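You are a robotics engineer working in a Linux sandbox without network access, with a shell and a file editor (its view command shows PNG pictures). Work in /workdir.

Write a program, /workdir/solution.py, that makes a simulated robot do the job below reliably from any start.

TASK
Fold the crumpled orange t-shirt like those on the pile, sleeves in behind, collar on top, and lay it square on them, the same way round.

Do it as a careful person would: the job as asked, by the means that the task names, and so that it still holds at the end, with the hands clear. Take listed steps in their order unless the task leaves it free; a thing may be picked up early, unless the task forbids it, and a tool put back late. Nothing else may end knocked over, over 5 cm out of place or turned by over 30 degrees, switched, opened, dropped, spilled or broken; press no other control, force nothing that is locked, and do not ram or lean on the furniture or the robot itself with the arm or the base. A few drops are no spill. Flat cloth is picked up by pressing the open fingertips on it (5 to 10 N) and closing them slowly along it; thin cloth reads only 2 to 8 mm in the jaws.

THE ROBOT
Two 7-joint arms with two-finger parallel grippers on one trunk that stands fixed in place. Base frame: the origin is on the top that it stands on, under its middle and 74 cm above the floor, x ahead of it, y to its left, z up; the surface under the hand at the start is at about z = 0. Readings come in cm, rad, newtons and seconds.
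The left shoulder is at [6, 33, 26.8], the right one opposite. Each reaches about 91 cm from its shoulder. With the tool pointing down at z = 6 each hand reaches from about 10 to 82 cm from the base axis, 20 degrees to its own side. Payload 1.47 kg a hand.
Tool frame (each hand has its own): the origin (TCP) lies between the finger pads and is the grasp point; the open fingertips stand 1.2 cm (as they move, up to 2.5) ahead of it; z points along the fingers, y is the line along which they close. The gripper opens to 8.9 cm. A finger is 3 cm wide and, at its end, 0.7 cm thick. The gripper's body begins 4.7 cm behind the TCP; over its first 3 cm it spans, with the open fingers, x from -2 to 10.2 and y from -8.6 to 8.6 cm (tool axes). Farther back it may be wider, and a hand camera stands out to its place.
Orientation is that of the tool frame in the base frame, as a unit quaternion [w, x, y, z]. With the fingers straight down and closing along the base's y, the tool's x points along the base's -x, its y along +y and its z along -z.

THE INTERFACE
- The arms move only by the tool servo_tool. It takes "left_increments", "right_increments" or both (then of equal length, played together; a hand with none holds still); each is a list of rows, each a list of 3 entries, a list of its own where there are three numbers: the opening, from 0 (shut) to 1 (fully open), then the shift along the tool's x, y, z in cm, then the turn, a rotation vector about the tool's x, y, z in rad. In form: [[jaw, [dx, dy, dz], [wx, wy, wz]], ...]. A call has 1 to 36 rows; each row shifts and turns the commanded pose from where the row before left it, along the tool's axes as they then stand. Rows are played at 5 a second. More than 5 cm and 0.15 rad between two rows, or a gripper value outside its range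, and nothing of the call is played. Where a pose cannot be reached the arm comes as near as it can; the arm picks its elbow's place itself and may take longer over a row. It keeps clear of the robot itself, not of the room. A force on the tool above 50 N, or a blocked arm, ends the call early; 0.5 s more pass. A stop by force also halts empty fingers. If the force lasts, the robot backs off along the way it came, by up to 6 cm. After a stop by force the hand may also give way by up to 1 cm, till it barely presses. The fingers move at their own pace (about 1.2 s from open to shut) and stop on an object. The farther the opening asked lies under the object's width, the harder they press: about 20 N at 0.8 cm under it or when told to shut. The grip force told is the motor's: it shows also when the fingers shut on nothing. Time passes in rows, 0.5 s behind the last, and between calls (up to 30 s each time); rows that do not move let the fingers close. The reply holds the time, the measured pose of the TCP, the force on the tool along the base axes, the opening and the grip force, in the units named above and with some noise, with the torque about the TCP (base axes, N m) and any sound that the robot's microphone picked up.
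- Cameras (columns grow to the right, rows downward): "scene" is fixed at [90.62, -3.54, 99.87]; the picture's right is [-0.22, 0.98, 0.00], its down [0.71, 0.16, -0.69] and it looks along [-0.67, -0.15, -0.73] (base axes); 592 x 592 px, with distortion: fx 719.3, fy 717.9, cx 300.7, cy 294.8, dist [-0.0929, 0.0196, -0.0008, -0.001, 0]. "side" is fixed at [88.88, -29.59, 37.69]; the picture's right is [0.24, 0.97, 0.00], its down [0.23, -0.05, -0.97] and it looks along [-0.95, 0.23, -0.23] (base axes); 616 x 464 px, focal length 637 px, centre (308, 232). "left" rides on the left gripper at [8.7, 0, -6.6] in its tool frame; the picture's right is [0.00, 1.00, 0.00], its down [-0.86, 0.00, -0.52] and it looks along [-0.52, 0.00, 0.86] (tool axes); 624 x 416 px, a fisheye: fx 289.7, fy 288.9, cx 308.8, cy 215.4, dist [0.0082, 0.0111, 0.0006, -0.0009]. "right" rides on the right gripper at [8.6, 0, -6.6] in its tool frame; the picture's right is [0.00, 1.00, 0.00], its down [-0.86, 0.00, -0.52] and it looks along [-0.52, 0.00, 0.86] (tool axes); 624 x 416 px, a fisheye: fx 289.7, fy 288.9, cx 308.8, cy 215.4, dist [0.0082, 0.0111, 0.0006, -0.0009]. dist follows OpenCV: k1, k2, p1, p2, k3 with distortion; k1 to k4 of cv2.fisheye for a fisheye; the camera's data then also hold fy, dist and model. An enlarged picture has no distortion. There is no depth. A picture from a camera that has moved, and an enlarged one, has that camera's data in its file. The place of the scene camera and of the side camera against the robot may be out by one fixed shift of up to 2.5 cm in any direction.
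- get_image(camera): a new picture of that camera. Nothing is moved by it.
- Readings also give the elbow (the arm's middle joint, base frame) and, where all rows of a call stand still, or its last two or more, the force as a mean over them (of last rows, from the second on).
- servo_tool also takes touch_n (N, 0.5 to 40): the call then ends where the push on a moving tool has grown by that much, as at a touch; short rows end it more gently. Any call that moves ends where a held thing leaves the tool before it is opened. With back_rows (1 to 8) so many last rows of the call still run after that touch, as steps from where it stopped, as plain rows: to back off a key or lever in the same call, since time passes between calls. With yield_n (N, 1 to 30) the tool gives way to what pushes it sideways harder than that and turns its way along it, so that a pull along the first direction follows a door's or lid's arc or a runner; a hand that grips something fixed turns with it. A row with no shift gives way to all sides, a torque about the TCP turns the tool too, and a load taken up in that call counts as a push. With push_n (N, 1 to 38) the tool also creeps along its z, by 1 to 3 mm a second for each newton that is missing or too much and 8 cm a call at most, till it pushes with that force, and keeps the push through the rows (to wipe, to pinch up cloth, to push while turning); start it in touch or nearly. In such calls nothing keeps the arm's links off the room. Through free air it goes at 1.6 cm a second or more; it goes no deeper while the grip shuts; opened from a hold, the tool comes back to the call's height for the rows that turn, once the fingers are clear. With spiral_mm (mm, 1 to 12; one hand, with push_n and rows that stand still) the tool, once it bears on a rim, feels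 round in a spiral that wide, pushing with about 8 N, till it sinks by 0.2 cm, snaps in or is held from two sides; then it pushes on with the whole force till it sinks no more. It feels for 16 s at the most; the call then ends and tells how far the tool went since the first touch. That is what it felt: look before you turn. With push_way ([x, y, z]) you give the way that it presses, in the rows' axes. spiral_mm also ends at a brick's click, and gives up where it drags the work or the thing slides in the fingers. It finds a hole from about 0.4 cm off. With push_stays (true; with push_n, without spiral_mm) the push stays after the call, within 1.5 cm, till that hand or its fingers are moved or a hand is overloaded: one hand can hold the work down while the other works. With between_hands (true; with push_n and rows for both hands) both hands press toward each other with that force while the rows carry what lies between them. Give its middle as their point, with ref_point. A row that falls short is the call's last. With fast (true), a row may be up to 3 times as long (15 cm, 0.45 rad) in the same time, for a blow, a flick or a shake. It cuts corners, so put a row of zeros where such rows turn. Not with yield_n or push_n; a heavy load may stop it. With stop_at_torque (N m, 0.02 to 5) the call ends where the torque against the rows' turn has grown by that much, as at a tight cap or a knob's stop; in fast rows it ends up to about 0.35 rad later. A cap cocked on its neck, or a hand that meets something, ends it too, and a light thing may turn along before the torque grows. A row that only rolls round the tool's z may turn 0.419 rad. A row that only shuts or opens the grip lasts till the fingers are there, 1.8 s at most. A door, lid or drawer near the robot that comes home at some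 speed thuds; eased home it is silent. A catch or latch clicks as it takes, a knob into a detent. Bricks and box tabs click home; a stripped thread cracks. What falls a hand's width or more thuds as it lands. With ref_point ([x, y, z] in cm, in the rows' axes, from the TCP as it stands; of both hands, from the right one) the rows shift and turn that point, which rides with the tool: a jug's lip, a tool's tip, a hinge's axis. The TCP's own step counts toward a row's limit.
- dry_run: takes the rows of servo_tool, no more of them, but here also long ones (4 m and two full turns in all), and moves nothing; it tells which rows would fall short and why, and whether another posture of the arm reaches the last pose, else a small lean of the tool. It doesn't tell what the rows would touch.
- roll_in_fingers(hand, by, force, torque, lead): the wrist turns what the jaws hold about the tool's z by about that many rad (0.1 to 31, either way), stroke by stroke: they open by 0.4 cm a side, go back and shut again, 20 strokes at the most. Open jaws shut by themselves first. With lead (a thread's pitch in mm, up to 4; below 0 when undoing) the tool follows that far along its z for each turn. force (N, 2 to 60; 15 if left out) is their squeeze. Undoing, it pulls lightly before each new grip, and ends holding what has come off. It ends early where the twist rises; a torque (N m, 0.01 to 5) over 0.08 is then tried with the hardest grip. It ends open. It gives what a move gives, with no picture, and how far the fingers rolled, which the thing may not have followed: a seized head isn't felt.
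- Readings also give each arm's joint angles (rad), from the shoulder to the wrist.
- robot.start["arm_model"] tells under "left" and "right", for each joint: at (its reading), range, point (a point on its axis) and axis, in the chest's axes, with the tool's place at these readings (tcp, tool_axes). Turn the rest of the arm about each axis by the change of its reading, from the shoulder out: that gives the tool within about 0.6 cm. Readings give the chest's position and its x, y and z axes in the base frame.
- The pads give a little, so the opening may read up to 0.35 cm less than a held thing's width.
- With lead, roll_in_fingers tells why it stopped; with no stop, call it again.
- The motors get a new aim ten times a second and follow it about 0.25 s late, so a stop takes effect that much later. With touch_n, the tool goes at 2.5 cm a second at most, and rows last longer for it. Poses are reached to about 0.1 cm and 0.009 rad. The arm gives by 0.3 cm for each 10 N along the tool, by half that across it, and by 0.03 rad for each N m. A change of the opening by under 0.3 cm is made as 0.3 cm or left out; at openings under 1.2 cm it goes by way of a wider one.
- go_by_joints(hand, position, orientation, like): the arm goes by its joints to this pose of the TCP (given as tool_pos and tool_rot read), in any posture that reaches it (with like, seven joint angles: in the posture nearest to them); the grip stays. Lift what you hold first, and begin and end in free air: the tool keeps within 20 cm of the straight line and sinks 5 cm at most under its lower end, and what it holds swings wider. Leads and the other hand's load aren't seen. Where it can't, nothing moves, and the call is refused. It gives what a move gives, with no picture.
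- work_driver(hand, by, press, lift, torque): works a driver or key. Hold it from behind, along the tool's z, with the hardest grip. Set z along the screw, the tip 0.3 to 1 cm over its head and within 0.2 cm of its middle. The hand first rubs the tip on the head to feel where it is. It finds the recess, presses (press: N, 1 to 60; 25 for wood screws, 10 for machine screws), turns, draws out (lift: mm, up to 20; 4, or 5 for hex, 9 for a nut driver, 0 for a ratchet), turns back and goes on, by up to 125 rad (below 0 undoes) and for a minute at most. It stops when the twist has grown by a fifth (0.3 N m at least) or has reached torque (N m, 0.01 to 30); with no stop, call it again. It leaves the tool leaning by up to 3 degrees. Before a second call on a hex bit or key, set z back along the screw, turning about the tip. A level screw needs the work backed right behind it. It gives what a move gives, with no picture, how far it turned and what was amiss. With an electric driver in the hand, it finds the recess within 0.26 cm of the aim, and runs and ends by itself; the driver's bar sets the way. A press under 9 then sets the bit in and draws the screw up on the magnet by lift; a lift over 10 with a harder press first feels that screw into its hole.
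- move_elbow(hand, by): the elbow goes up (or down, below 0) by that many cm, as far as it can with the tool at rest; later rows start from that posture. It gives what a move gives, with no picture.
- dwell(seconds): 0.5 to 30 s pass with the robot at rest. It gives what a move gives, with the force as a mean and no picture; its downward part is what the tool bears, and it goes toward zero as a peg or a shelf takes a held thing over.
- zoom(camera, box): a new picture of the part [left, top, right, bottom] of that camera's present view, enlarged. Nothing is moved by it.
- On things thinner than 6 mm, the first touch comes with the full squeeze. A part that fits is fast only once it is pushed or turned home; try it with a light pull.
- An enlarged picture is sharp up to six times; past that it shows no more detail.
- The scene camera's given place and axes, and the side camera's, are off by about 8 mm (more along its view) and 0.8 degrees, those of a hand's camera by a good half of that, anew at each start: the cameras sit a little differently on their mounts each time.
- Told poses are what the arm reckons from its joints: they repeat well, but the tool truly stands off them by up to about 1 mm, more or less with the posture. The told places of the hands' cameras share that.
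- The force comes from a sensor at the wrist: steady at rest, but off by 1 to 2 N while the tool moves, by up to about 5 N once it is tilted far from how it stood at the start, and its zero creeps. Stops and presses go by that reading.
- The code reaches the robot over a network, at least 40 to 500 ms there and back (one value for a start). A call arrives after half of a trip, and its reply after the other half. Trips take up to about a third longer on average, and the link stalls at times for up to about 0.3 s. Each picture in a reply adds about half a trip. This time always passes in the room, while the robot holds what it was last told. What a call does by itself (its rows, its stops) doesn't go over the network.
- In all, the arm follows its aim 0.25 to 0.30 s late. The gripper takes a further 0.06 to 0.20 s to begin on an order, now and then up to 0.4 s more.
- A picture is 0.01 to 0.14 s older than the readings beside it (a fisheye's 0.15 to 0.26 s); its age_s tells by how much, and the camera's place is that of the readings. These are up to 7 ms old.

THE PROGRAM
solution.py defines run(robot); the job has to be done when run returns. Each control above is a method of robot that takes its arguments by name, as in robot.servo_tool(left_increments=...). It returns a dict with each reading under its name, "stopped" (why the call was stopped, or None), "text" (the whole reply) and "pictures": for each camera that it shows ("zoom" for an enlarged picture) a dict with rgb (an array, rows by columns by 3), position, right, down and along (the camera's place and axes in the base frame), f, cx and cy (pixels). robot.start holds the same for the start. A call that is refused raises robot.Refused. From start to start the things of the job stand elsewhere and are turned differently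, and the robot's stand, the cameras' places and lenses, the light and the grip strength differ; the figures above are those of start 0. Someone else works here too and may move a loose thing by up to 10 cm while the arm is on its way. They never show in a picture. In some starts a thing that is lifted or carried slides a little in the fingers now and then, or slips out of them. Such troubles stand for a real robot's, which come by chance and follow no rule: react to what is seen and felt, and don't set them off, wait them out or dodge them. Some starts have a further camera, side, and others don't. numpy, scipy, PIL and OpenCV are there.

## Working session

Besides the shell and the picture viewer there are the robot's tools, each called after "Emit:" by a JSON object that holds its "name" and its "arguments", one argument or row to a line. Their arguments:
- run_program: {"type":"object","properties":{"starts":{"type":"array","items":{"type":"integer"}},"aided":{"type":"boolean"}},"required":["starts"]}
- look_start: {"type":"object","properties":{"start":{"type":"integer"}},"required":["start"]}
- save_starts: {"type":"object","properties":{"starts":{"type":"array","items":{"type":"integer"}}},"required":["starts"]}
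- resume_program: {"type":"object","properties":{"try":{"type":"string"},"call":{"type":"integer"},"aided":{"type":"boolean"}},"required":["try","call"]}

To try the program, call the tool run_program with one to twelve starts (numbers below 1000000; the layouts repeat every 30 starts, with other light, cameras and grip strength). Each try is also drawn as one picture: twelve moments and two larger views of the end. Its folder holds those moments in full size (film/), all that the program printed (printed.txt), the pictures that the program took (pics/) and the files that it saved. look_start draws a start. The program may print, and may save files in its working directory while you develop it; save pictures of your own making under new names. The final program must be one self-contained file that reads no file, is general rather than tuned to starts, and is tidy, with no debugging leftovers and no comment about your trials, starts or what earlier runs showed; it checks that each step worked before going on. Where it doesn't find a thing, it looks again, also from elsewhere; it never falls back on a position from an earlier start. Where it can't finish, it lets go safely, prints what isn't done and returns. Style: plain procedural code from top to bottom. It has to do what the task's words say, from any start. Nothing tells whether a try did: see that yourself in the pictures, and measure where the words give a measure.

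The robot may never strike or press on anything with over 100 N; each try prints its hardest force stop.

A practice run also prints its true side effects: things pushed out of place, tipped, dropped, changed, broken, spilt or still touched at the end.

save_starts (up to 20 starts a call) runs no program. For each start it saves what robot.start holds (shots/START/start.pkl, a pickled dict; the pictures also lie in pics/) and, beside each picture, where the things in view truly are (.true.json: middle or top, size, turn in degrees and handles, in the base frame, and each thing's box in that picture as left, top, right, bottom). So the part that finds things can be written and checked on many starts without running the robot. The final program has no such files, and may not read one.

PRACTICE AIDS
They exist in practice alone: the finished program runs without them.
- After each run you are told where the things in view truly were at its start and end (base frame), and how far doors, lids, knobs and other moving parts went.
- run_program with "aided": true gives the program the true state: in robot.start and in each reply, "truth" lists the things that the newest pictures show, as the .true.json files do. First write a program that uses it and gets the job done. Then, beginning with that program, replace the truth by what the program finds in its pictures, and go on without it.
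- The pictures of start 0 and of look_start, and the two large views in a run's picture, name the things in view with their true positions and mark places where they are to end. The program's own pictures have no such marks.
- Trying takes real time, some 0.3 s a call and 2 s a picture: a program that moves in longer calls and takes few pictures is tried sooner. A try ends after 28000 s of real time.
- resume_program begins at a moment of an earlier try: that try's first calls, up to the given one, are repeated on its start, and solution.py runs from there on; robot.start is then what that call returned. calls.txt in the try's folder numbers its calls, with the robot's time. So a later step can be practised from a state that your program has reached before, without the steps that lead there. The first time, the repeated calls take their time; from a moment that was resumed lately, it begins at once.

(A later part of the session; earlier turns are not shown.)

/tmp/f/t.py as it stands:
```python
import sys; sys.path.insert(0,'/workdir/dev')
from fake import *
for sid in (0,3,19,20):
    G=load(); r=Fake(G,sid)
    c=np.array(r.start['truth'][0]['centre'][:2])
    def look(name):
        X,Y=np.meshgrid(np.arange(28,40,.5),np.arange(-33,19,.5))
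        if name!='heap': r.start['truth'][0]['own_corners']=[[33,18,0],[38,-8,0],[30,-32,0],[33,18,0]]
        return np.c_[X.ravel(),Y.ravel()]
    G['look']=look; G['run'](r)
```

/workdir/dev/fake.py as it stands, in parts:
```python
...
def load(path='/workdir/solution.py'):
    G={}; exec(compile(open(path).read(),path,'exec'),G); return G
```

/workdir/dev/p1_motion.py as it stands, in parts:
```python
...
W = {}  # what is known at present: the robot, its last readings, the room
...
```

```bash
cd /workdir; cat dev/p2_view.py; cat dev/p3_hands.py
```

```text
CELL = 0.25  # cm to a cell of the map of the table; rows run along x, columns along y
MAP_FROM = np.array([-25.0, -80.0])
MAP_SHAPE = (400, 640)
PLACES = MAP_FROM + CELL * np.indices(MAP_SHAPE).transpose(1, 2, 0)
HEM_WIDTH, SLEEVE_SPAN, SHIRT_LENGTH = 33.0, 51.0, 45.2  # of the shirt as it lies flat
FOLDED = (21.3, 23.6)  # about the width and length of a folded shirt
STRIP = 19.4  # between the folds of its sides; it spreads a little as it is folded further
PRINT_MARGINS = (14.5, 10.6, 7.4, 10.6)  # from the middle of its print to the collar, a side, the fold and a side
BODY_ROWS = np.arange(3.0, 20.0, 2)  # distances from the hem at which the body's sides are clear of the sleeves


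def take_picture(camera):
    reply = W["robot"].get_image(camera=camera)
    W["truth"] = reply.get("truth")  #DEV
    return reply["pictures"][camera]


def top_view(picture, height):
    """A hand camera's picture as a map of the level at that height, and the cells that it shows."""
    offset = np.dstack([PLACES, np.full(MAP_SHAPE, height)]) - picture["position"]
    x, y, z = offset @ picture["right"], offset @ picture["down"], offset @ picture["along"]
    radius = np.hypot(x, y) + 1e-9
    angle = np.arctan2(radius, z)
    scale = angle * np.polyval(np.r_[picture["dist"][::-1], 1], angle ** 2) / radius
    columns, rows = picture["cx"] + picture["f"] * x * scale, picture["cy"] + picture["fy"] * y * scale
    rgb = np.ascontiguousarray(picture["rgb"])
    view = cv2.remap(rgb, columns.astype(np.float32), rows.astype(np.float32), cv2.INTER_LINEAR)
    seen = (angle < 1.04) & (rows > 1) & (rows < len(rgb) - 2) & (columns > 1) & (columns < rgb.shape[1] - 2)
    view = cv2.GaussianBlur(view.astype(np.float32), (0, 0), 0.7) + 1
    pale = seen & (view[..., 2] > 0.6 * view[..., 0]) & (PLACES[..., 0] < 48)
    bright = view[pale].sum(1) > np.median(view[pale].sum(1))
    return view / np.median(view[pale][bright], axis=0), seen


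def orange(view):
    red, green, blue = view.transpose(2, 0, 1)
    return (green < 0.7 * red) & (blue < 0.6 * red) & (red > 0.15)


def depth_in(mask):
    """How far each cell lies inside the mask, in cm; below zero outside."""
    inside, outside = (cv2.distanceTransform(m.astype(np.uint8), cv2.DIST_L2, 0) for m in (mask, ~mask))
    return CELL * np.where(mask, inside - 0.5, 0.5 - outside)


def value_at(field, places):
    cells = (np.asarray(places, float) - MAP_FROM) / CELL
    return ndimage.map_coordinates(field, np.moveaxis(cells, -1, 0), order=1, mode="nearest")


def blobs(mask, least):
    """The connected parts of a mask that cover at least so many square cm, the largest first."""
    labels, count = ndimage.label(mask)
    areas = np.bincount(labels.ravel(), minlength=count + 1)[1:] * CELL ** 2
    return [labels == k + 1 for k in np.argsort(-areas) if areas[k] >= least]


def box_of(mask, along=None):
    """Middle, direction, width and length of the smallest rectangle round a mask, and how full it is."""
    points = PLACES[mask].astype(np.float32)
    middle, (length, width), angle = cv2.minAreaRect(points)
    way = heading(angle)
    if width > length if along is None else abs(way @ along) < 0.707:
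        way, width, length = normal(way), length, width
    if along is not None and way @ along < 0:
        way = -way
    width, length = width + CELL, length + CELL
    return {"middle": np.array(middle), "along": way, "width": width, "length": length,
            "fill": len(points) * CELL ** 2 / (width * length)}


def beyond_box(box, places):
    """How far places lie outside a rectangle; below zero inside."""
    offset = places - box["middle"]
    return np.maximum(np.abs(offset @ box["along"]) - box["length"] / 2,
                      np.abs(offset @ normal(box["along"])) - box["width"] / 2)


def find_table_end(views):
    """Where the table ends ahead, and whether a board stands there rather than the grey floor lying beyond."""
    x, middle = PLACES[:, 0, 0], np.abs(PLACES[0, :, 1]) < 24
    bare = np.hstack([np.where((view[..., 1:2] < 0.58 * view[..., :1]), 1.0, view)[:, middle] for view, _ in views])
    profile = np.log(np.median(bare, axis=1))
    steps = np.abs(ndimage.gaussian_filter1d(profile, 2, axis=0, order=1)).sum(1) * ((x > 40) & (x < 71))
    end = np.argmax(steps > 0.6 * steps.max())
    end += np.argmax(steps[end:end + 8])
    red, _, blue = np.median(profile[end + 4:end + 16], axis=0)
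    return x[end], red - blue > 0.3


def find_print(view, seen, near=None):
    """The rectangle of a whole white print that lies on orange cloth, or None."""
    cloth = orange(view) & seen
    holes = ndimage.binary_fill_holes(cloth) & ~cloth
    for hole in blobs(holes, 60):
        box = box_of(hole)
        if box["fill"] > 0.82 and box["length"] < 14 and (near is None or np.linalg.norm(box["middle"] - near) < 14):
            return box
    return None


def find_clutter(views):
    """Places round the rims of dark things, such as a basket, that stand on the table near the work."""
    dark = np.all([(view.max(2) < 0.62) & ~ndimage.binary_fill_holes(orange(view)) & seen for view, seen in views], 0)
    dark &= (PLACES[..., 0] > 12) & (PLACES[..., 0] < min(W["end"] - 2, 50)) & (np.abs(PLACES[..., 1]) < 44)
    places = [np.zeros((0, 2))]
    for part in blobs(ndimage.binary_opening(dark, iterations=3), 60):
        low, high = PLACES[part].min(0) + 3, PLACES[part].max(0) - 3
        grid = np.mgrid[low[0]:high[0]:6j, low[1]:high[1]:3j]
        places.append(grid.reshape(2, -1).T)
    return np.vstack(places)


def white_holes(view, cloth):
    """The cells of white that orange cloth surrounds."""
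    return ndimage.binary_fill_holes(cloth) & ~cloth & (view[..., 2] > 0.55 * view[..., 0])


def find_cloth(views):
    """The shirt's silhouette from both hands' views, with its outline and how much of the print shows."""
    fields, weights, holes = [], [], []
    for view, seen in views:
        cloth = orange(view) & seen & (PLACES[..., 0] < W["end"] + (-0.5 if W["board"] else 3))
        cloth = ndimage.binary_opening(cloth & (beyond_box(W["pile"], PLACES) > 0.6), iterations=1)
        holes.append(white_holes(view, cloth))
        fields.append(np.clip(depth_in(ndimage.binary_fill_holes(cloth)), -4, 4))
        weights.append(np.clip(depth_in(seen), 0.001, 2))
    field = np.average(fields, axis=0, weights=weights)
    parts = blobs((field > 0) & (beyond_box(W["pile"], PLACES) > 0.6), 60)
    clear = [(part & (beyond_box(W["pile"], PLACES) > 6) & (np.abs(PLACES[..., 1]) < 42)).sum() for part in parts]
    if not parts or max(clear) * CELL ** 2 < 40:
        return None
    mask = ndimage.binary_fill_holes(parts[int(np.argmax(clear))])
    contour = max(cv2.findContours(mask.astype(np.uint8), cv2.RETR_EXTERNAL, cv2.CHAIN_APPROX_NONE)[0], key=len)
    outline = ndimage.gaussian_filter1d(MAP_FROM + CELL * contour[:, 0, ::-1], 1.5, axis=0, mode="wrap")
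    normals = np.roll(outline, -3, 0) - np.roll(outline, 3, 0)
    normals = np.c_[normals[:, 1], -normals[:, 0]] / (np.linalg.norm(normals, axis=1, keepdims=True) + 1e-9)
    normals *= np.sign(np.sum((outline - outline.mean(0)) * normals))
    known = depth_in(views[0][1] | views[1][1])
    real = (value_at(known, outline) > 0.8) & (outline[:, 0] < W["end"] - 0.8)
    return {"mask": mask, "depth": depth_in(mask), "area": mask.sum() * CELL ** 2, "middle": PLACES[mask].mean(0),
            "outline": (outline + 0.5 * CELL * normals)[real],
            "print": min((hole & mask).sum() for hole in holes) * CELL ** 2}


def find_corners(cloth):
    """The silhouette's jutting corners: place, the way into the cloth, and the share of a disc that cloth fills."""
    inside = PLACES[cloth["mask"]][::3]
    tree, corners = cKDTree(inside), []
    shares = 3 * CELL ** 2 * tree.query_ball_point(cloth["outline"], 4.5, return_length=True) / (np.pi * 4.5 ** 2)
    for k in np.argsort(shares):
        tip = cloth["outline"][k]
        if shares[k] < 0.43 and all(np.linalg.norm(tip - other[0]) > 5 for other in corners):
            corners.append((tip, unit(inside[tree.query_ball_point(tip, 4.5)].mean(0) - tip), shares[k]))
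    return corners


def edge_along(depth, start, way):
    """How far a silhouette reaches from a place inside it along a direction."""
    steps = np.arange(0, 60, 0.1)
    return steps[np.argmax(value_at(depth, start + steps[:, None] * way) < 0)]


def way_into(cloth, a, b):
    """The direction square to the line from a to b in which most of the cloth lies."""
    way = normal(unit(a - b))
    return way if (cloth["middle"] - a) @ way > 0 else -way


def find_hems(cloth, corners):
    """Pairs of square corners with a straight edge between them, as (misfit, a, b); the likeliest hem comes first."""
    hems = []
    for k, (a, _, a_share) in enumerate(corners):
        for b, _, b_share in corners[:k]:
            width, along = np.linalg.norm(a - b), way_into(cloth, a, b)
            if cloth["area"] < 780 or not 22 < width < 38 or max(a_share, b_share) > 0.39:
                continue
            edge = np.abs(value_at(cloth["depth"], np.linspace(a, b, 20))).mean()
            sides = sum(abs(value_at(cloth["depth"], tip + np.arange(2, 11)[:, None] * along).mean()) for tip in (a, b))
            hems.append((edge + 0.4 * sides + abs(width - HEM_WIDTH) / (12 if cloth["area"] > 1050 else 6), a, b))
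    return sorted(hems, key=lambda hem: hem[0])


def side_edges(cloth, shirt, sign, rows):
    """How far the cloth reaches to one side of the shirt's middle line, at some distances from its hem."""
    across = sign * normal(shirt["along"])
    return np.array([edge_along(cloth["depth"], shirt["hem"] + row * shirt["along"], across) for row in rows])


def extent(cloth, origin, way):
    return ((PLACES[cloth["mask"]] - origin) @ way).max()


def measure_flat(cloth, a, b):
    """The middle line of a shirt that lies flat with its hem from a to b and both sleeves out; None if it doesn't."""
    shirt = {"hem": (a + b) / 2, "along": way_into(cloth, a, b)}
    for _ in range(3):
        length = extent(cloth, shirt["hem"], shirt["along"])
        rows = np.r_[BODY_ROWS, length - 6, length - 5]
        left, right = (side_edges(cloth, shirt, sign, rows) for sign in (1, -1))
        slope, offset = np.polyfit(rows, (left - right) / 2, 1)
        across = normal(shirt["along"])
        shirt = {"hem": shirt["hem"] + offset * across, "along": unit(shirt["along"] + slope * across)}
    sleeves = [extent(cloth, shirt["hem"], sign * across) for sign in (1, -1)]
    body = np.r_[left[:-2], right[:-2]]
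    log("  flat? area %d length %.1f sleeves %s left %s right %s" % (cloth["area"], length, np.round(sleeves, 1), left.round(1), right.round(1)))  #DEV
    if (cloth["area"] < 1340 or not 39 < length < 48 or min(sleeves) < 20.5 or min(left[-2], right[-2]) < 13
            or np.abs(body - HEM_WIDTH / 2).max() > 3):
        return None
    return dict(shirt, length=length, half=np.median(body))


def measure_pile(pictures, near):
    """The pile's rectangle, with `along` toward the collar, its top and its print, from two pictures; or None."""
    marks = [find_print(*top_view(picture, 3), near) for picture in pictures]
    if None in marks:
        return None
    rays = [(picture["position"][:2] - mark["middle"]) / (picture["position"][2] - 3)
            for picture, mark in zip(pictures, marks)]
    rise = (marks[0]["middle"] - marks[1]["middle"]) @ (rays[1] - rays[0]) / np.sum((rays[1] - rays[0]) ** 2)
    mark = (marks[0]["middle"] + marks[1]["middle"] + rise * (rays[0] + rays[1])) / 2
    solid = np.all([ndimage.binary_fill_holes(orange(top_view(picture, 3 + rise)[0])) for picture in pictures], 0)
    ways = [heading(bearing(marks[0]["along"]) + turn) for turn in (0, 90, 180, 270)]
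    reaches = np.array([edge_along(depth_in(solid), mark, way) for way in ways])
    misfits = [np.minimum(np.abs(np.roll(reaches, -k) - PRINT_MARGINS), 4).sum() for k in range(4)]
    along = ways[int(np.argmin(misfits))]
    rough = {"middle": mark + 4.1 * along, "along": along, "width": FOLDED[0], "length": FOLDED[1]}
    parts = blobs(solid & (beyond_box(rough, PLACES) < 4), 300)
    if min(misfits) > 9 or not parts:
        return None
    return dict(box_of(parts[0], along), top=3 + rise, mark=mark, rough=rough)


LOOK = {"left": np.array([36, 15, 43.5, 0, 16, 0, 1.0]), "right": np.array([36, -15, 43.5, 360, 16, 0, 1.0])}
PARK = {"left": np.array([36, 42, 34, 20, 0, 0, 1.0]), "right": np.array([36, -42, 34, 340, 0, 0, 1.0])}
LOOK_POSTURE = [0.45, -0.1, 0, 1.45, 0.1, 2.0, -2.66]
LEAN_CHANGES = np.mgrid[-50:51:5, -50:51:5].reshape(2, -1).T
# How far the entries of a route's corner may be changed to make room.
FIXED, LEANING, FREE = (0,) * 7, (0, 0, 0, 0, 15, 15, 0), (8, 8, 4, 50, 25, 25, 0)


def upward(leans):
    """The direction from the fingertips to the wrist."""
    angles = np.radians(np.linalg.norm(leans, axis=-1, keepdims=True))
    return np.concatenate([np.radians(leans) * np.sinc(angles / np.pi), np.cos(angles)], -1)


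def easy_lean(hand, tips, lean):
    """The lean nearest to the wanted one that keeps the wrist within reach and off foot, mast and board."""
    leans = np.asarray(lean, float) + LEAN_CHANGES
    wrists = tips + 28.5 * upward(leans)
    reach = wrists - W["arm"][hand]["points"][0]
    strains = [25 - np.hypot(reach[:, 0], reach[:, 1]), np.linalg.norm(reach, axis=1) - 67,
               13 - np.hypot(wrists[:, 0] + 3, wrists[:, 1]), wrists[:, 0] + 10 - W["walls"][1],
               np.linalg.norm(leans, axis=1) - 55]
    return leans[np.argmin(np.linalg.norm(LEAN_CHANGES, axis=1) + 20 * np.maximum(strains, 0).sum(0))]


def raised(pose, by):
    return changed(pose, z=pose[2] + by)


def grip_at(edge, inward, opening, height=0.0, margin=0.5):
    """A pinch across an edge: the outer finger comes down just inside it, the inner one stays put in closing."""
    return {"start": edge + (margin + opening / 2) * inward, "end": edge + (margin + opening) * inward,
            "way": inward, "opening": opening, "height": height}


def grip_round(place, way, opening):
    """A pinch that closes evenly on a place."""
    return {"start": place, "end": place, "way": way, "opening": opening, "height": 0.3}


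def swivelled(grip, angle):
    """The same pinch with its closing direction turned."""
    way = heading(bearing(grip["way"]) + angle)
    return dict(grip, way=way, end=grip["start"] + np.linalg.norm(grip["end"] - grip["start"]) * way)


def station_poses(hand, stations, yaw):
    """Poses with shut jaws for stations [x, y, z, turn from the yaw, wanted lean x, lean y]."""
    return [np.r_[s[:3], yaw + s[3], easy_lean(hand, s[:3], s[4:]), 0] for s in np.array(stations, float)]


def grip_routes(hand, grip, stations):
    """Ways to come down on a grip, shut the jaws and take the cloth through the stations."""
    carried, options = np.array(station_poses(hand, stations, 0)), []
    for yaw in (bearing(grip["way"]) - 90) % 180 + np.array([-180, 0, 180, 360]):
        if abs(yaw - bearing(grip["start"] - foot(hand)) - 180) > 200:
            continue
        tilt = np.zeros((1, 4 + len(carried), 7))
        tilt[0, 1:4, 4:6] = 10 * heading(yaw)
        ways = np.concatenate([leeway(FREE, LEANING, FIXED, FIXED, *[LEANING] * len(carried)), tilt])
        lean = easy_lean(hand, np.r_[grip["start"], 0], grip.get("lean", (0, 0))) @ heading(yaw) * heading(yaw)
        down = np.r_[grip["start"], grip["height"] + 0.8, yaw, lean, grip["opening"] / FULL_OPENING]
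        over, shut = raised(down, 9), changed(down, xy=grip["end"], jaw=0)
        between = (pose_of(hand) + over) / 2
        between[:2] += 0.3 * np.asarray(grip.get("lean", 0))
        for cost, via in ((0, between), (0.1, changed(between, xy=(36, 22 * SIDE[hand]), z=32, yaw=yaw, lean=0))):
            options.append((np.vstack([via, over, down, shut, carried + [0, 0, 0, yaw, 0, 0, 0]]), ways,
                            cost + lean @ lean / 600))
    return options


def aside_routes(hand, count):
    """Ways for a hand that has nothing to do: staying where it is, or going out of the way."""
    return [([pose] * count, leeway(*[FIXED] * count), cost) for pose, cost in ((pose_of(hand), 0), (PARK[hand], 0.1))]


def plan(grips, stations, cost=0.0):
    """The best routes for the hands that have a grip; a hand with none keeps out of the way."""
    count = 4 + len(next(iter(stations.values())))
    chosen = choose({hand: grip_routes(hand, grips[hand], stations[hand]) if hand in grips
                     else aside_routes(hand, count) for hand in HANDS})
    log("  plan %s room %.1f cost %.1f" % (list(grips), chosen["room"], chosen["cost"] + cost), chosen["explain"], "tilts", [int(np.hypot(*chosen["routes"][h][2, 4:6])) for h in grips])  #DEV
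    return dict(chosen, grips=grips, cost=chosen["cost"] + cost)


def best_plan(tries):
    """The cheapest plan that leaves room, out of tries (cost, grips, stations), or None. Missed grips cost extra."""
    best = None
    tries = [(cost + 3 * sum(hand in grips and np.linalg.norm(grips[hand]["start"] - place) < 3
                             for hand, place in W["missed"]), grips, stations) for cost, grips, stations in tries]
    for cost, grips, stations in sorted(tries, key=lambda each: each[0])[:20]:
        if best and best["cost"] < cost + 1.5:
            break
        chosen = plan(grips, stations, cost)
        if chosen["room"] > 0.3 and (best is None or chosen["cost"] < best["cost"]):
            best = chosen
    return best


def plan_on(stations):
    """Routes that take the hands, as they stand, through further stations."""
    chosen = choose({hand: [(station_poses(hand, stations[hand], pose_of(hand)[3]),
                             leeway(*[LEANING] * len(stations[hand])), 0)] for hand in HANDS})
    log("  plan on %.1f" % chosen["room"], chosen["explain"])  #DEV
    return chosen


def holding(hand):
    return W["jaw"][hand] < 0.05 and W["now"][hand + "_finger_gap"] > 0.13


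def come_down(routes, hands):
    """Sets the open fingertips just over the cloth. False if they don't get there."""
    corner = {hand: 1.5 * np.sin(np.radians(np.hypot(*routes[hand][2, 4:6]))) for hand in hands}
    return (move({hand: routes[hand][:2] for hand in HANDS}, step=9, turn=16, fast=True) and
            move({hand: [raised(routes[hand][2], corner[hand] + by) for by in (1.5, 0)] for hand in hands}, step=4))


def closing_poses(hand, route):
    """Poses that close the jaws along the cloth from where they press on it."""
    down = pose_of(hand)
    shares = np.linspace(0, 1 - 1.4 / FULL_OPENING / route[2][6], P["closing"] + 1)[1:]
    shift = np.r_[(route[3] - route[2])[:2], 0, 0, 0, 0, -down[6]]
    return [down + share * shift + [0.01 * k, 0, 0, 0, 0, 0, 0] for k, share in enumerate(np.r_[shares, 1, 1, 1], 1)]


def scooping_poses(hand, grip):
    """Poses that keep the inner finger on a stack of layers while the outer one gathers them from the table up."""
    down, poses = pose_of(hand), []
    stack = max(down[2] - 1.5 * np.sin(np.radians(np.hypot(*down[4:6]))) - P["floor"], 0)
    for opening in np.r_[np.linspace(grip["opening"], 1.6, 5), 0, 0, 0]:
        span = max(opening, 1.2)
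        tilt = np.arcsin(min(stack / (span + 0.7), 0.42))
        inward = (grip["opening"] - span * np.cos(tilt)) / 2
        poses.append(np.r_[down[:2] + inward * grip["way"], down[2] - span / 2 * np.sin(tilt), down[3],
                           down[4:6] - np.degrees(tilt) * grip["way"], opening / FULL_OPENING])
    return poses


def pinch(chosen, stacked=False):
    """Presses the open fingertips on the cloth and closes them along it. True if all the hands have cloth."""
    routes, hands = chosen["routes"], list(chosen["grips"])
    W["slipped"] = False
    if come_down(routes, hands):
        move({hand: pose_of(hand) for hand in hands}, rows=7 if stacked else 3, push_n=7)
        if stacked:
            move({hand: scooping_poses(hand, chosen["grips"][hand]) for hand in hands})
        else:
            move({hand: closing_poses(hand, routes[hand]) for hand in hands}, push_n=7)
    empty = [(hand, chosen["grips"][hand]["start"]) for hand in hands if not holding(hand)]
    W["missed"] = W["missed"] + empty if empty else []
    return not empty


def carry(chosen, first, last=None, **pace):
    """Takes the cloth through some of the plan's stations."""
    return move({hand: chosen["routes"][hand][4:][first:last] for hand in chosen["grips"]}, **pace)


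def let_go(wipes):
    """Opens the jaws of some hands and lifts them off the cloth, each stroking its edge flat along a vector."""
    options, steps = {}, ((0.2, 0), (0.45, 0), (0.7, 0.1), (0.9, 0.5), (1, 1.8), (1, 4.5), (1, 8))
    for hand in HANDS:
        here = changed(pose_of(hand), jaw=max(W["jaw"][hand], P["release"]))
        route = [here + np.r_[share * np.asarray(wipes.get(hand, (0, 0))), rise, 0, 0, 0, 0] for share, rise in steps]
        ways = np.zeros((4, len(steps), 7))
        ways[0, :, 0] = ways[1, :, 1] = [0, 0, 0, 0.3, 1, 2, 3]
        ways[2, :, 4] = ways[3, :, 5] = [0, 1, 2, 4, 7, 10, 15]
        options[hand] = [(route, ways, 0)] if hand in wipes else aside_routes(hand, len(steps))[:1]
    chosen = choose(options)
    log("  plan release %.1f" % chosen["room"], chosen["explain"])  #DEV
    move({hand: chosen["routes"][hand] for hand in wipes})


def go_look():
    """Brings both hands to where their cameras overlook the table."""
    for _ in range(3):
        options = {}
        for hand in HANDS:
            here, goal, side = pose_of(hand), LOOK[hand], SIDE[hand]
            middle = (here + goal) / 2
            firsts = [changed((3 * here + goal) / 4, z=max(here[2], 18)), changed(here, xy=(36, 20 * side), z=24, lean=0),
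                      changed(here, xy=(30, 52 * side), z=26, lean=0)]
            seconds = [middle, changed(middle, xy=(36, 20 * side), z=32), changed(goal, xy=(36, 35 * side), z=30)]
            options[hand] = [([a, b, goal], leeway(FREE, FREE, FIXED), 0.1 * (i + j))
                             for i, a in enumerate(firsts) for j, b in enumerate(seconds)]
        chosen = choose(options)
        log("  back %.1f" % chosen["room"], chosen["explain"])  #DEV
        if move(chosen["routes"], step=9, turn=18, fast=True):
            break
    for hand in HANDS:
        if abs(joints(hand)[2]) > 0.25 or np.linalg.norm(pose_of(hand) - LOOK[hand]) > 6:
            turn = orientation(LOOK[hand])[0]
            try:
                W["now"] = W["robot"].go_by_joints(
                    hand=hand, position=(LOOK[hand][:3] - turn.apply(FINGERTIPS)).tolist(),
                    orientation=np.roll(turn.as_quat(), 1).tolist(), like=LOOK_POSTURE)
            except W["robot"].Refused:
                pass


def look():
    go_look()
    return [top_view(take_picture(hand), 0.5) for hand in HANDS]


def look_at_pile(near):
    """Takes two pictures from above a place and measures the pile there; None if there is none."""
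    hand, other = HANDS if near[1] > 0 else HANDS[::-1]
    options = []
    for yaw in range(-60, 421, 30):
        way = heading(yaw)
        a, b = (np.r_[near + 6 * way + k * normal(way), 37, yaw, 16 * way, 1] for k in (6, -6))
        via = changed((pose_of(hand) + a) / 2, xy=(36, 0.8 * near[1]))
        options.append(([via, a, b], leeway(FREE, FIXED, FIXED), abs(yaw - pose_of(hand)[3]) / 200))
    chosen = choose({hand: options, other: aside_routes(other, 3)})
    log("  pile look %.1f" % chosen["room"], chosen["explain"], chosen["routes"][hand][1].round())  #DEV
    pictures = []
    for legs in (slice(0, 2), slice(2, 3)):
        routes = {each: chosen["routes"][each][legs] for each in HANDS}
        if chosen["room"] < 0 or not move(routes, step=9, turn=18, fast=True):
            return None
        W["now"] = W["robot"].dwell(seconds=0.5)
        pictures.append(take_picture(hand))
    pile = measure_pile(pictures, near)
    log("pile", pile and {k: np.round(v, 2).tolist() for k, v in pile.items() if k != "rough"})  #DEV
    keep("pile", show(top_view(pictures[0], pile["top"] if pile else 4)[0], near))  #DEV
    return pile
```

```bash
cd /workdir; cat dev/t.py; cat dev/state.py; cat dev/end.py; cat dev/synth.py; ls runs
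```

```text
import sys,os,numpy as np,warnings
sys.path.insert(0,'/workdir/dev'); import fake,off
os.makedirs('/tmp/f',exist_ok=True); os.chdir('/tmp/f'); os.system('rm -f log.txt')
G=fake.load(); r=fake.Fake(G,int(sys.argv[1].split('start')[-1].split('_')[0])%30)
n,a,b=off.pairs('/workdir/runs/'+sys.argv[1])[int(sys.argv[2])]; r.pics={'left':a,'right':b,'scene':a}
G2=fake.load(); r2=fake.Fake(G2,27); G2['log']=lambda *a:None; G2['begin'](r2); G2['go_look'](); r.now=r.start=dict(r2.now,truth=r.start['truth'])
G['RESUME']['steps']=1; G['run'](r); os.system('grep -v "]     " log.txt | cut -c1-260')
"""state.py TRY LOOKNO 'dict(...)' -> variants.py with the state at that look; prints the call to resume from."""
import sys,pickle,base64,numpy as np
d=f'/workdir/runs/{sys.argv[1]}'; W=pickle.load(open(f'{d}/state{int(sys.argv[2]):02d}.pkl','rb'))
W['call']-=2
open('/workdir/dev/variants.py','w').write("STATE = %r\nRESUME = %r\n"%(base64.b64encode(pickle.dumps(W,protocol=2)),eval(sys.argv[3]) if len(sys.argv)>3 else {}))
L=open(d+'/calls.txt').read().split('\n'); print('call',W['call'],W['stage'],[l for l in L if l and abs(int(l.split()[0])-W['call'])<3])
"""end.py TRY... : the last two pile pictures (enlarged) and the log's key lines -> dev/a.png"""
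import sys,glob,cv2,numpy as np,json,re
sys.path.insert(0,'/workdir/dev'); from big import view; from cam import load
rows=[]
for t in sys.argv[1:]:
  for d in sorted(glob.glob('/workdir/runs/'+t+'*')):
    sid=int(d.split('start')[-1].split('_')[0])%30; p=json.load(open('/workdir/dev/piles.json'))[str(sid)] or [4.3,-52.1]
    fs=[f for f in sorted(glob.glob(d+'/pics/*.png')) if ('left' if p[1]>0 else 'right') in f]
    fs=[f for f in fs if np.linalg.norm(load(f)['position'][:2]-p[:2])<17][-2:]
    ims=[view(load(f),6,p[0]-19,p[0]+19,p[1]-17,p[1]+17,0.11) for f in fs]
    for im in ims:
        for u in(-1,1):
            for v in(-1,1): cv2.drawMarker(im,(int((17+v*10.65)/.11),int((19+u*11.9)/.11)),(255,255,0),0,9)
        cv2.putText(im,d.split('/')[-1],(60,340),0,.5,(0,0,0))
    rows+=ims
    print(d.split('/')[-1]); print(''.join(l[:260]+'\n' for l in open(d+'/log.txt').read().split('\n') if re.search('over pile|on pile|LOOK.*halved|] pile',l)))
while len(rows)%4 and len(rows)>4: rows.append(rows[0]*0)
cv2.imwrite('/workdir/dev/a.png',np.vstack([np.hstack(rows[i:i+4]) for i in range(0,len(rows),4)]))
import sys,os,time,numpy as np,cv2
sys.path.insert(0,'/workdir/dev'); import fake
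os.makedirs('/tmp/f',exist_ok=True); os.chdir('/tmp/f')
LAY={'A32':(0,50.8,False,(30.7,32.1),None),'A42':(13,50.8,False,(30.7,42.1),None),'B53':(5,53.7,True,(4.3,-57.1),(17.5,26.75)),'B58':(4,58.3,True,(9.3,-52.1),(22.7,30.5)),'B63':(6,63.6,True,(14.3,-57.1),(28.5,25.5)),'B63b':(19,63.6,True,(14.3,-52.1),(28.7,31.7))}
def layout(sid):
    s=sid%30; return 'B53' if s in(5,12) else 'B58' if s in (4,11,17,22) else 'B63' if s in (6,9,18,19,20,25) else 'A42' if s in (13,14,15,16,24,26,29) else 'A32'
def setup(name,quiet=False):
    G=fake.load(); W=G['W']; sid,end,board,pile,bk=LAY[name]
    G['log']=(lambda *a: print('     ',*a) if (str(a[0]).startswith(('  plan','  back','  pile','  fl','  fi','  hems')) and not quiet and not (str(a[0]).startswith('  back') and float(a[0].split()[1])>2)) else None); G["keep"]=lambda *a:None; W["kept"]=0; G['truth_now']=lambda:''
    r=fake.Fake(G,sid); G['begin'](r); W['end']=end; W['board']=board; W['walls']=[-200,end] if board else [-18,200]
    cl=np.mgrid[bk[0]+3:47:6j,bk[1]+3:41:3j].reshape(2,-1).T if bk else np.zeros((0,2))
    G['note_things']({'middle':np.array(pile),'along':np.array([1.,0])*(1 if board else -1),'width':21.5,'length':24.4,'top':4.1},cl)
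    G['go_look'](); return G,W,r
def cloth(G,poly):
    v=np.ones(G['MAP_SHAPE']+(3,),np.float32)
    cv2.fillPoly(v,[np.round((np.array(poly)-G['MAP_FROM'])/G['CELL'])[:,::-1].astype(np.int32)],(1,.48,.25))
    return G['find_cloth']([(v,np.ones(G['MAP_SHAPE'],bool))]*2)
H=[(16.4,3),(16.4,27.3),(19.5,26.2),(24.3,34.7),(15.2,41),(5.9,45.2)]
def shape(G,origin,along,left,right,v0=3):
    side=lambda f:H if not f else [(9.9,v0),(10.5,43),(5.9,45.2)]
    pts=side(left)+[(0,43.3)]+[(-u,v) for u,v in side(right)[::-1]]
    return cloth(G,np.array(origin)+np.array(pts)@np.array([G['normal'](along),along],float))
if __name__=='__main__':
  for name in sys.argv[2:] or LAY:
    G,W,r=setup(name); print(name,W['span']); what=sys.argv[1]; G['P']['strict']=0
    def t(label,f):
        t0=time.time(); a=W['now']['time']; r.worst=0; ok=f(); G['go_look'](); print('  ',label,ok,W['stage'],'cpu %.1f sim %.1f miss %.1f'%(time.time()-t0,W['now']['time']-a,r.worst))
    path=G['long_path'](); al=G['heading'](path[2][3]); o=np.array(path[2][:2])-3.5*al
    G['look_at_pile']=lambda p:None
    if 'f' in what:
        for k,c in enumerate((shape(G,o,al,0,0),shape(G,o,al,1,0),shape(G,o,al,1,1),shape(G,o+(43.2+8)*al,-al,1,1,21.6))): t('fold%d'%k,lambda:G['next_step'](c))
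    if 'p' in what:
        home=W['pile']; goal=G['place_in_reach'](W['pile']); print(goal)
        if goal is not None:
            t('out',lambda:G['slide_pile'](dict(home,middle=goal),(0,1))); print(W['pile']['middle'])
        for sl in (4,9):
            c=shape(G,o+(43.2+sl)*al,-al,1,1,21.6); t('place%d'%sl,lambda:G['put_on_pile'](c,G['box_of'](c['mask'],-al)))
        if goal is not None: t('back',lambda:G['slide_pile'](home,(1,0))); print(W['pile']['middle'])
    def hem(c,show):
        G['print_shows']=lambda:show; W['stage']='open'; W['hem_holds']=0
        k=G['find_corners'](c); return G['open_further'](c,k,[h for h in G['find_hems'](c,k) if h[0]<2.5])
    if 'r' in what: t('relay',lambda:hem(shape(G,o,al,0,0),False))
    if 't' in what:
        y=G['middle_for'](54); e=min(W['end']-3,50)
        T=cloth(G,[(e,y-16.5),(e,y+16.5),(27,y+16.5),(23,y+26),(18,y+16),(18,y-16),(23,y-26),(27,y-16.5)])
        t('T',lambda:hem(T,False))
        for c0 in (T,shape(G,o,al,0,0)):
            t('turn',lambda:hem(c0,True)); a,b=W['turned']
            c=cloth(G,[a,b,b+[0,-22],a+[0,-22]]); t('repick',lambda:hem(c,False))
003_start0
004_start0
004_start27
004_start28
004_start3
005_start12
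006_start0
006_start10
006_start19
006_start2
006_start20
006_start21
006_start23
006_start27
006_start3
006_start6
006_start7
006_start8
007_start0
007_start12
007_start13
007_start14
007_start20
007_start23
007_start27
007_start3
007_start4
007_start5
007_start6
007_start7
008_start27
009_start27
010_start27
011_start27
012_start27
013_start27
014_start27
015_start19
015_start4
015_start5
015_start6
016_start19
016_start4
016_start5
016_start6
017_start27
```

```bash
cd /workdir; python3 dev/synth.py p A32 A42 2>&1 | cut -c1-220; python3 dev/t.py 014_start27 -1 2>&1 | tail -20
```

```text
A32 (np.float64(-45.0), np.float64(20.5))
None
        plan ['left', 'right'] room -0.5 cost 7.5 it1 bend 3.7 Lreach 0.2@4 Rreach 0.8@4 Rjoints 1.4@0 = -0.5@3 tilts [3, 2]
   place4 False open cpu 1.5 sim 1.3 miss 0.0
        plan ['left', 'right'] room 0.6 cost 5.3 it3 bend 3.5 = 0.6@3 tilts [2, 18]
        plan release 5.0 it0 bend 0.0 
   place9 True open cpu 1.6 sim 24.7 miss 0.1
A42 (np.float64(-45.0), np.float64(30.5))
None
        plan ['left', 'right'] room 1.3 cost 4.6 it8 bend 11.6 Rreach 1.3@4 Rjoints 1.9@4 = 1.6@3 tilts [25, 7]
        plan release 5.0 it0 bend 0.0 
   place4 True open cpu 2.8 sim 24.3 miss 0.7
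        plan ['left', 'right'] room 2.4 cost 2.6 it7 bend 14.0  tilts [5, 33]
        plan release 5.0 it0 bend 0.0 
   place9 True open cpu 1.1 sim 24.3 miss 0.5
[  6.3    0]   back 5.0 it0 bend 0.0 
[  7.6    0] LOOK 1 halved area 415 print 0 call 102 {'middle': [25.61, -1.48], 'along': [-0.1, 0.99], 'width': 20.31, 'length': 23.33, 'fill': 0.88} {'own_corners': [[35.8, -6.4, 0.6], [33.9, -11.4, 0.2], [29.3, -6.3, 0.1], [33.0, -23.9, 0.7]], 'neck': [27.3,
[  7.6    1]   plan stroke 2.8 it1 bend 0.4 
```

Emit:
{"name": "resume_program", "arguments": {
  "try": "014_start27",
  "call": 99,
  "aided": true
}}

```text
start 27: the program ran to its end; ended at 283 s after 26 calls; force stops 0; side effects: none; picture: runs/018_start27/film.png
truly, at the start (base frame, cm): orange t-shirt middle [30.7, -9.5, 2.6], its own corners (two of the hem, then the upper outer ends) [[35.8, -6.4, 0.6], [33.9, -11.4, 0.2], [29.3, -6.3, 0.1], [33.0, -23.9, 0.7]], the middle of its top edge [27.3, -13.9, 0.2], 20% lying open
truly, at the end (base frame, cm): orange t-shirt middle [41.2, 30.9, 4.4], its own corners (two of the hem, then the upper outer ends) [[35.2, 35.8, 5.4], [30.7, 26.7, 6.9], [34.3, 22.9, 4.3], [36.3, 33.8, 5.5]], the middle of its top edge [45.1, 27.7, 4.4], 24% lying open; folded orange t-shirt middle [30.7, 32.1, 3.1], turned 91.0 degrees; folded orange t-shirt middle [31.0, 31.7, 1.0], turned 89.0 degrees
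```

```bash
cd /workdir; python3 dev/end.py 018; cut -c1-230 runs/018_start27/log.txt; ls runs/018_start27 runs/018_start27/film
```

```text
018_start27
[225.2    8] LOOK 1 halved area 414 print 0 call 102 {'middle': [25.6, -1.54], 'along': [-0.1, 0.99], 'width': 20.28, 'length': 23.16, 'fill': 0.88} {'own_corners': [[19.1, 1.0, 1.5], [17.7, -6.9, 1.6], [22.5, -4.6, 0.8], [20.1, -1.8, 0.9]], 'neck': [26.1, -1.
[282.4  401] pile None

[223.5    2]   back 5.0 it0 bend 0.0 
[225.2    3]     l [36.0, 15.0, 43.5, -0.0, 15.9, -0.2] g8.87 F[-0.1, -0.6, 0.1] r [36.0, -15.0, 43.6, 360.0, 16.3, -0.3] g8.87 F[0.3, 0.5, 0.6]
[225.2    8] LOOK 1 halved area 414 print 0 call 102 {'middle': [25.6, -1.54], 'along': [-0.1, 0.99], 'width': 20.28, 'length': 23.16, 'fill': 0.88} {'own_corners': [[19.1, 1.0, 1.5], [17.7, -6.9, 1.6], [22.5, -4.6, 0.8], [20.1, -
[225.2    8]   plan stroke 2.9 it1 bend 0.4 
[230.2   14]     l [25.7, -1.6, 9.5, 186.3, 1.2, -0.6] g8.87 F[0.6, -0.1, 0.3] r [36.0, -15.0, 43.6, 360.0, 16.2, -0.3] g8.87 F[0.2, 0.3, 0.6]
[232.0   22]     l [25.8, -1.6, 0.6, 185.6, -0.0, 0.3] g8.87 F[-0.3, -0.1, 0.3]
[234.8   46]     l [12.7, -2.9, 0.5, 186.2, 4.3, -0.1] g8.87 F[0.6, 0.0, 0.1]
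[236.2   59]     l [12.9, -2.9, 9.6, 186.2, 5.5, -1.0] g8.87 F[0.3, -0.3, 0.1]
[236.2   59]   back 4.9 it0 bend 0.0 
[239.8   92]     l [36.2, 14.9, 43.4, -0.3, 16.3, -0.4] g8.87 F[0.0, -0.7, 0.0] r [36.0, -15.0, 43.5, 359.9, 15.9, 0.2] g8.87 F[-0.4, 0.2, 0.5]
[241.3  113] LOOK 2 stroked area 420 print 0 call 110 {'middle': [13.69, -3.01], 'along': [-0.15, 0.99], 'width': 20.87, 'length': 22.97, 'fill': 0.88} {'own_corners': [[7.6, 0.0, 1.5], [6.2, -8.3, 1.6], [10.9, -5.8, 0.7], [8.6, -
[241.3  113]   back 5.0 it0 bend 0.0 
[244.5  125]     l [35.9, 15.0, 43.5, 0.2, 16.0, 0.4] g8.87 F[-0.2, -0.3, 0.0] r [36.0, -15.0, 43.5, 360.1, 15.7, -0.3] g8.87 F[-0.2, 0.3, 0.2]
[244.5  128]   plan ['left', 'right'] room 1.8 cost 3.7 it8 bend 12.6 = 1.8@3 tilts [33, 12]
[250.7  169]     l [6.9, 5.7, 11.3, 188.9, 37.7, 3.2] g4.64 F[-0.6, -1.1, 0.4] r [9.7, -13.4, 11.3, 368.8, 15.6, 5.1] g4.64 F[-0.1, 0.2, 0.7]
[252.2  184]     l [6.9, 5.7, 3.2, 188.1, 33.1, 4.6] g4.64 F[-0.6, -0.7, 0.6] r [9.7, -13.2, 2.7, 368.7, 13.3, 2.0] g4.64 F[0.9, 0.6, 0.6]
[254.6  212]     l [6.3, 5.5, 2.1, 188.1, 33.0, 4.8] g4.67 F[0.5, -0.8, 4.8] r [9.4, -13.2, 1.6, 368.7, 13.2, 1.8] g4.64 F[1.0, 1.0, 2.7]
[259.4  278]     l [6.4, 4.3, 1.7, 188.2, 29.2, 28.1] g2.29 F[-1.4, 0.9, 6.8] r [9.3, -12.3, 1.1, 368.6, 16.0, -14.7] g2.44 F[-0.1, 0.0, 3.5]
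[259.4  278]     !! right hand out of reach, approached as far as the arm can: row 5 (row 5: joint 4 at its end (1 is at the shoulder); short by 0.1 cm and 0.07 rad)
[265.2  349]     l [41.9, 37.2, 25.9, 182.2, 19.2, 18.8] g0.81 F[-0.8, -1.2, -0.5] r [42.3, 20.2, 26.1, 362.2, 12.0, -25.6] g0.75 F[0.1, 1.6, 0.2]
[265.2  349]     !! right hand out of reach, approached as far as the arm can: row 20 (row 20: joint 1 at its end (1 is at the shoulder); short by 0.9 cm and 0.0 rad)
[265.2  349]   plan release 0.5 it0 bend 0.0 Rjoints 0.5@0
[268.4  382]     l [41.8, 40.2, 33.8, 182.2, 19.2, 18.8] g4.00 F[-0.7, -0.3, -0.1] r [42.3, 17.3, 34.1, 362.2, 12.0, -25.5] g3.97 F[0.2, 0.5, 0.4]
[268.4  382]   back 4.9 it0 bend 0.0 
[272.3  387]     l [36.1, 15.0, 43.5, -0.2, 15.9, -0.3] g8.87 F[-0.6, -0.5, 0.2] r [35.9, -15.0, 43.4, 360.0, 15.9, -0.3] g8.87 F[0.0, 0.4, -0.1]
[275.6  390]   pile look 5.0 it0 bend 0.0  [33. 40. 37. 30. 14.  8.  1.]
[277.4  392]     l [32.9, 40.2, 36.9, 30.2, 14.2, 8.5] g8.87 F[-0.9, 0.2, -0.1] r [36.0, -15.0, 43.4, 360.1, 16.0, -0.1] g8.87 F[-0.3, 0.4, 0.2]
[281.0  398]     l [39.1, 29.7, 37.0, 30.0, 13.8, 7.9] g8.87 F[-0.8, -0.5, 0.1] r [36.0, -15.0, 43.4, 360.1, 16.0, -0.1] g8.87 F[-0.1, 0.1, 0.3]
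[282.4  401] pile None
runs/018_start27:
calls.txt
film
film.png
log.txt
pics
printed.txt
solution.py
state01.pkl
state02.pkl
v01_halved.png
v02_stroked.png
v03_pile.png

runs/018_start27/film:
00_222s.png
01_222s.png
02_235s.png
03_235s.png
04_251s.png
05_251s.png
06_265s.png
07_265s.png
08_279s.png
09_279s.png
10_283s.png
11_283s.png
```

View /workdir/runs/018_start27/film.png

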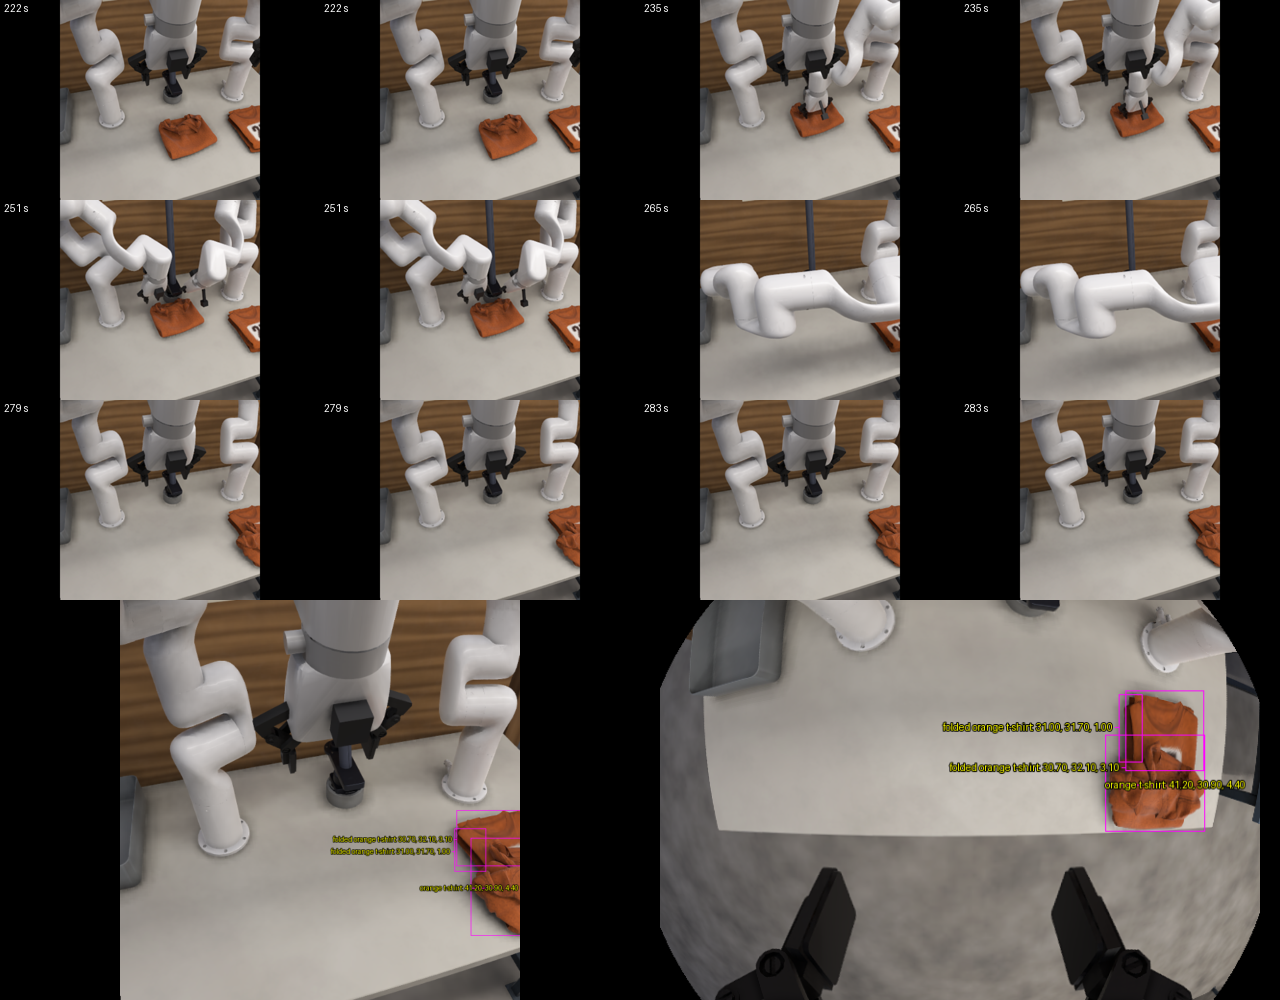

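```bash
cd /workdir; python3 -c "
import pickle;W=pickle.load(open('runs/018_start27/state02.pkl','rb'));print(W['pile'])"; cat runs/018_start27/calls.txt | tail -18 | cut -c1-200; python3 - <<'E'
import cv2,numpy as np
d='/workdir/runs/018_start27/'
a=[cv2.imread(d+f) for f in('v01_halved.png','v02_stroked.png')]
a=np.hstack([cv2.resize(x,None,fx=2,fy=2) for x in a])
cv2.imwrite('/workdir/dev/b.png',a)
E
```

```text
{'middle': array([30.87, 32.01]), 'along': array([-0.9994, -0.034 ]), 'width': 21.3, 'length': 23.6, 'top': 4.0}
108 241.3 s go_by_joints
109 241.8 s get_image
110 242.5 s get_image
111 244.5 s servo_tool
112 250.7 s servo_tool
113 252.2 s servo_tool
114 254.6 s servo_tool
115 259.4 s servo_tool
116 265.2 s servo_tool
117 268.4 s servo_tool
118 272.3 s servo_tool
119 275.6 s go_by_joints
120 277.4 s servo_tool
121 278.8 s dwell
122 279.3 s get_image
123 281.0 s servo_tool
124 282.4 s dwell
125 282.9 s get_image
```

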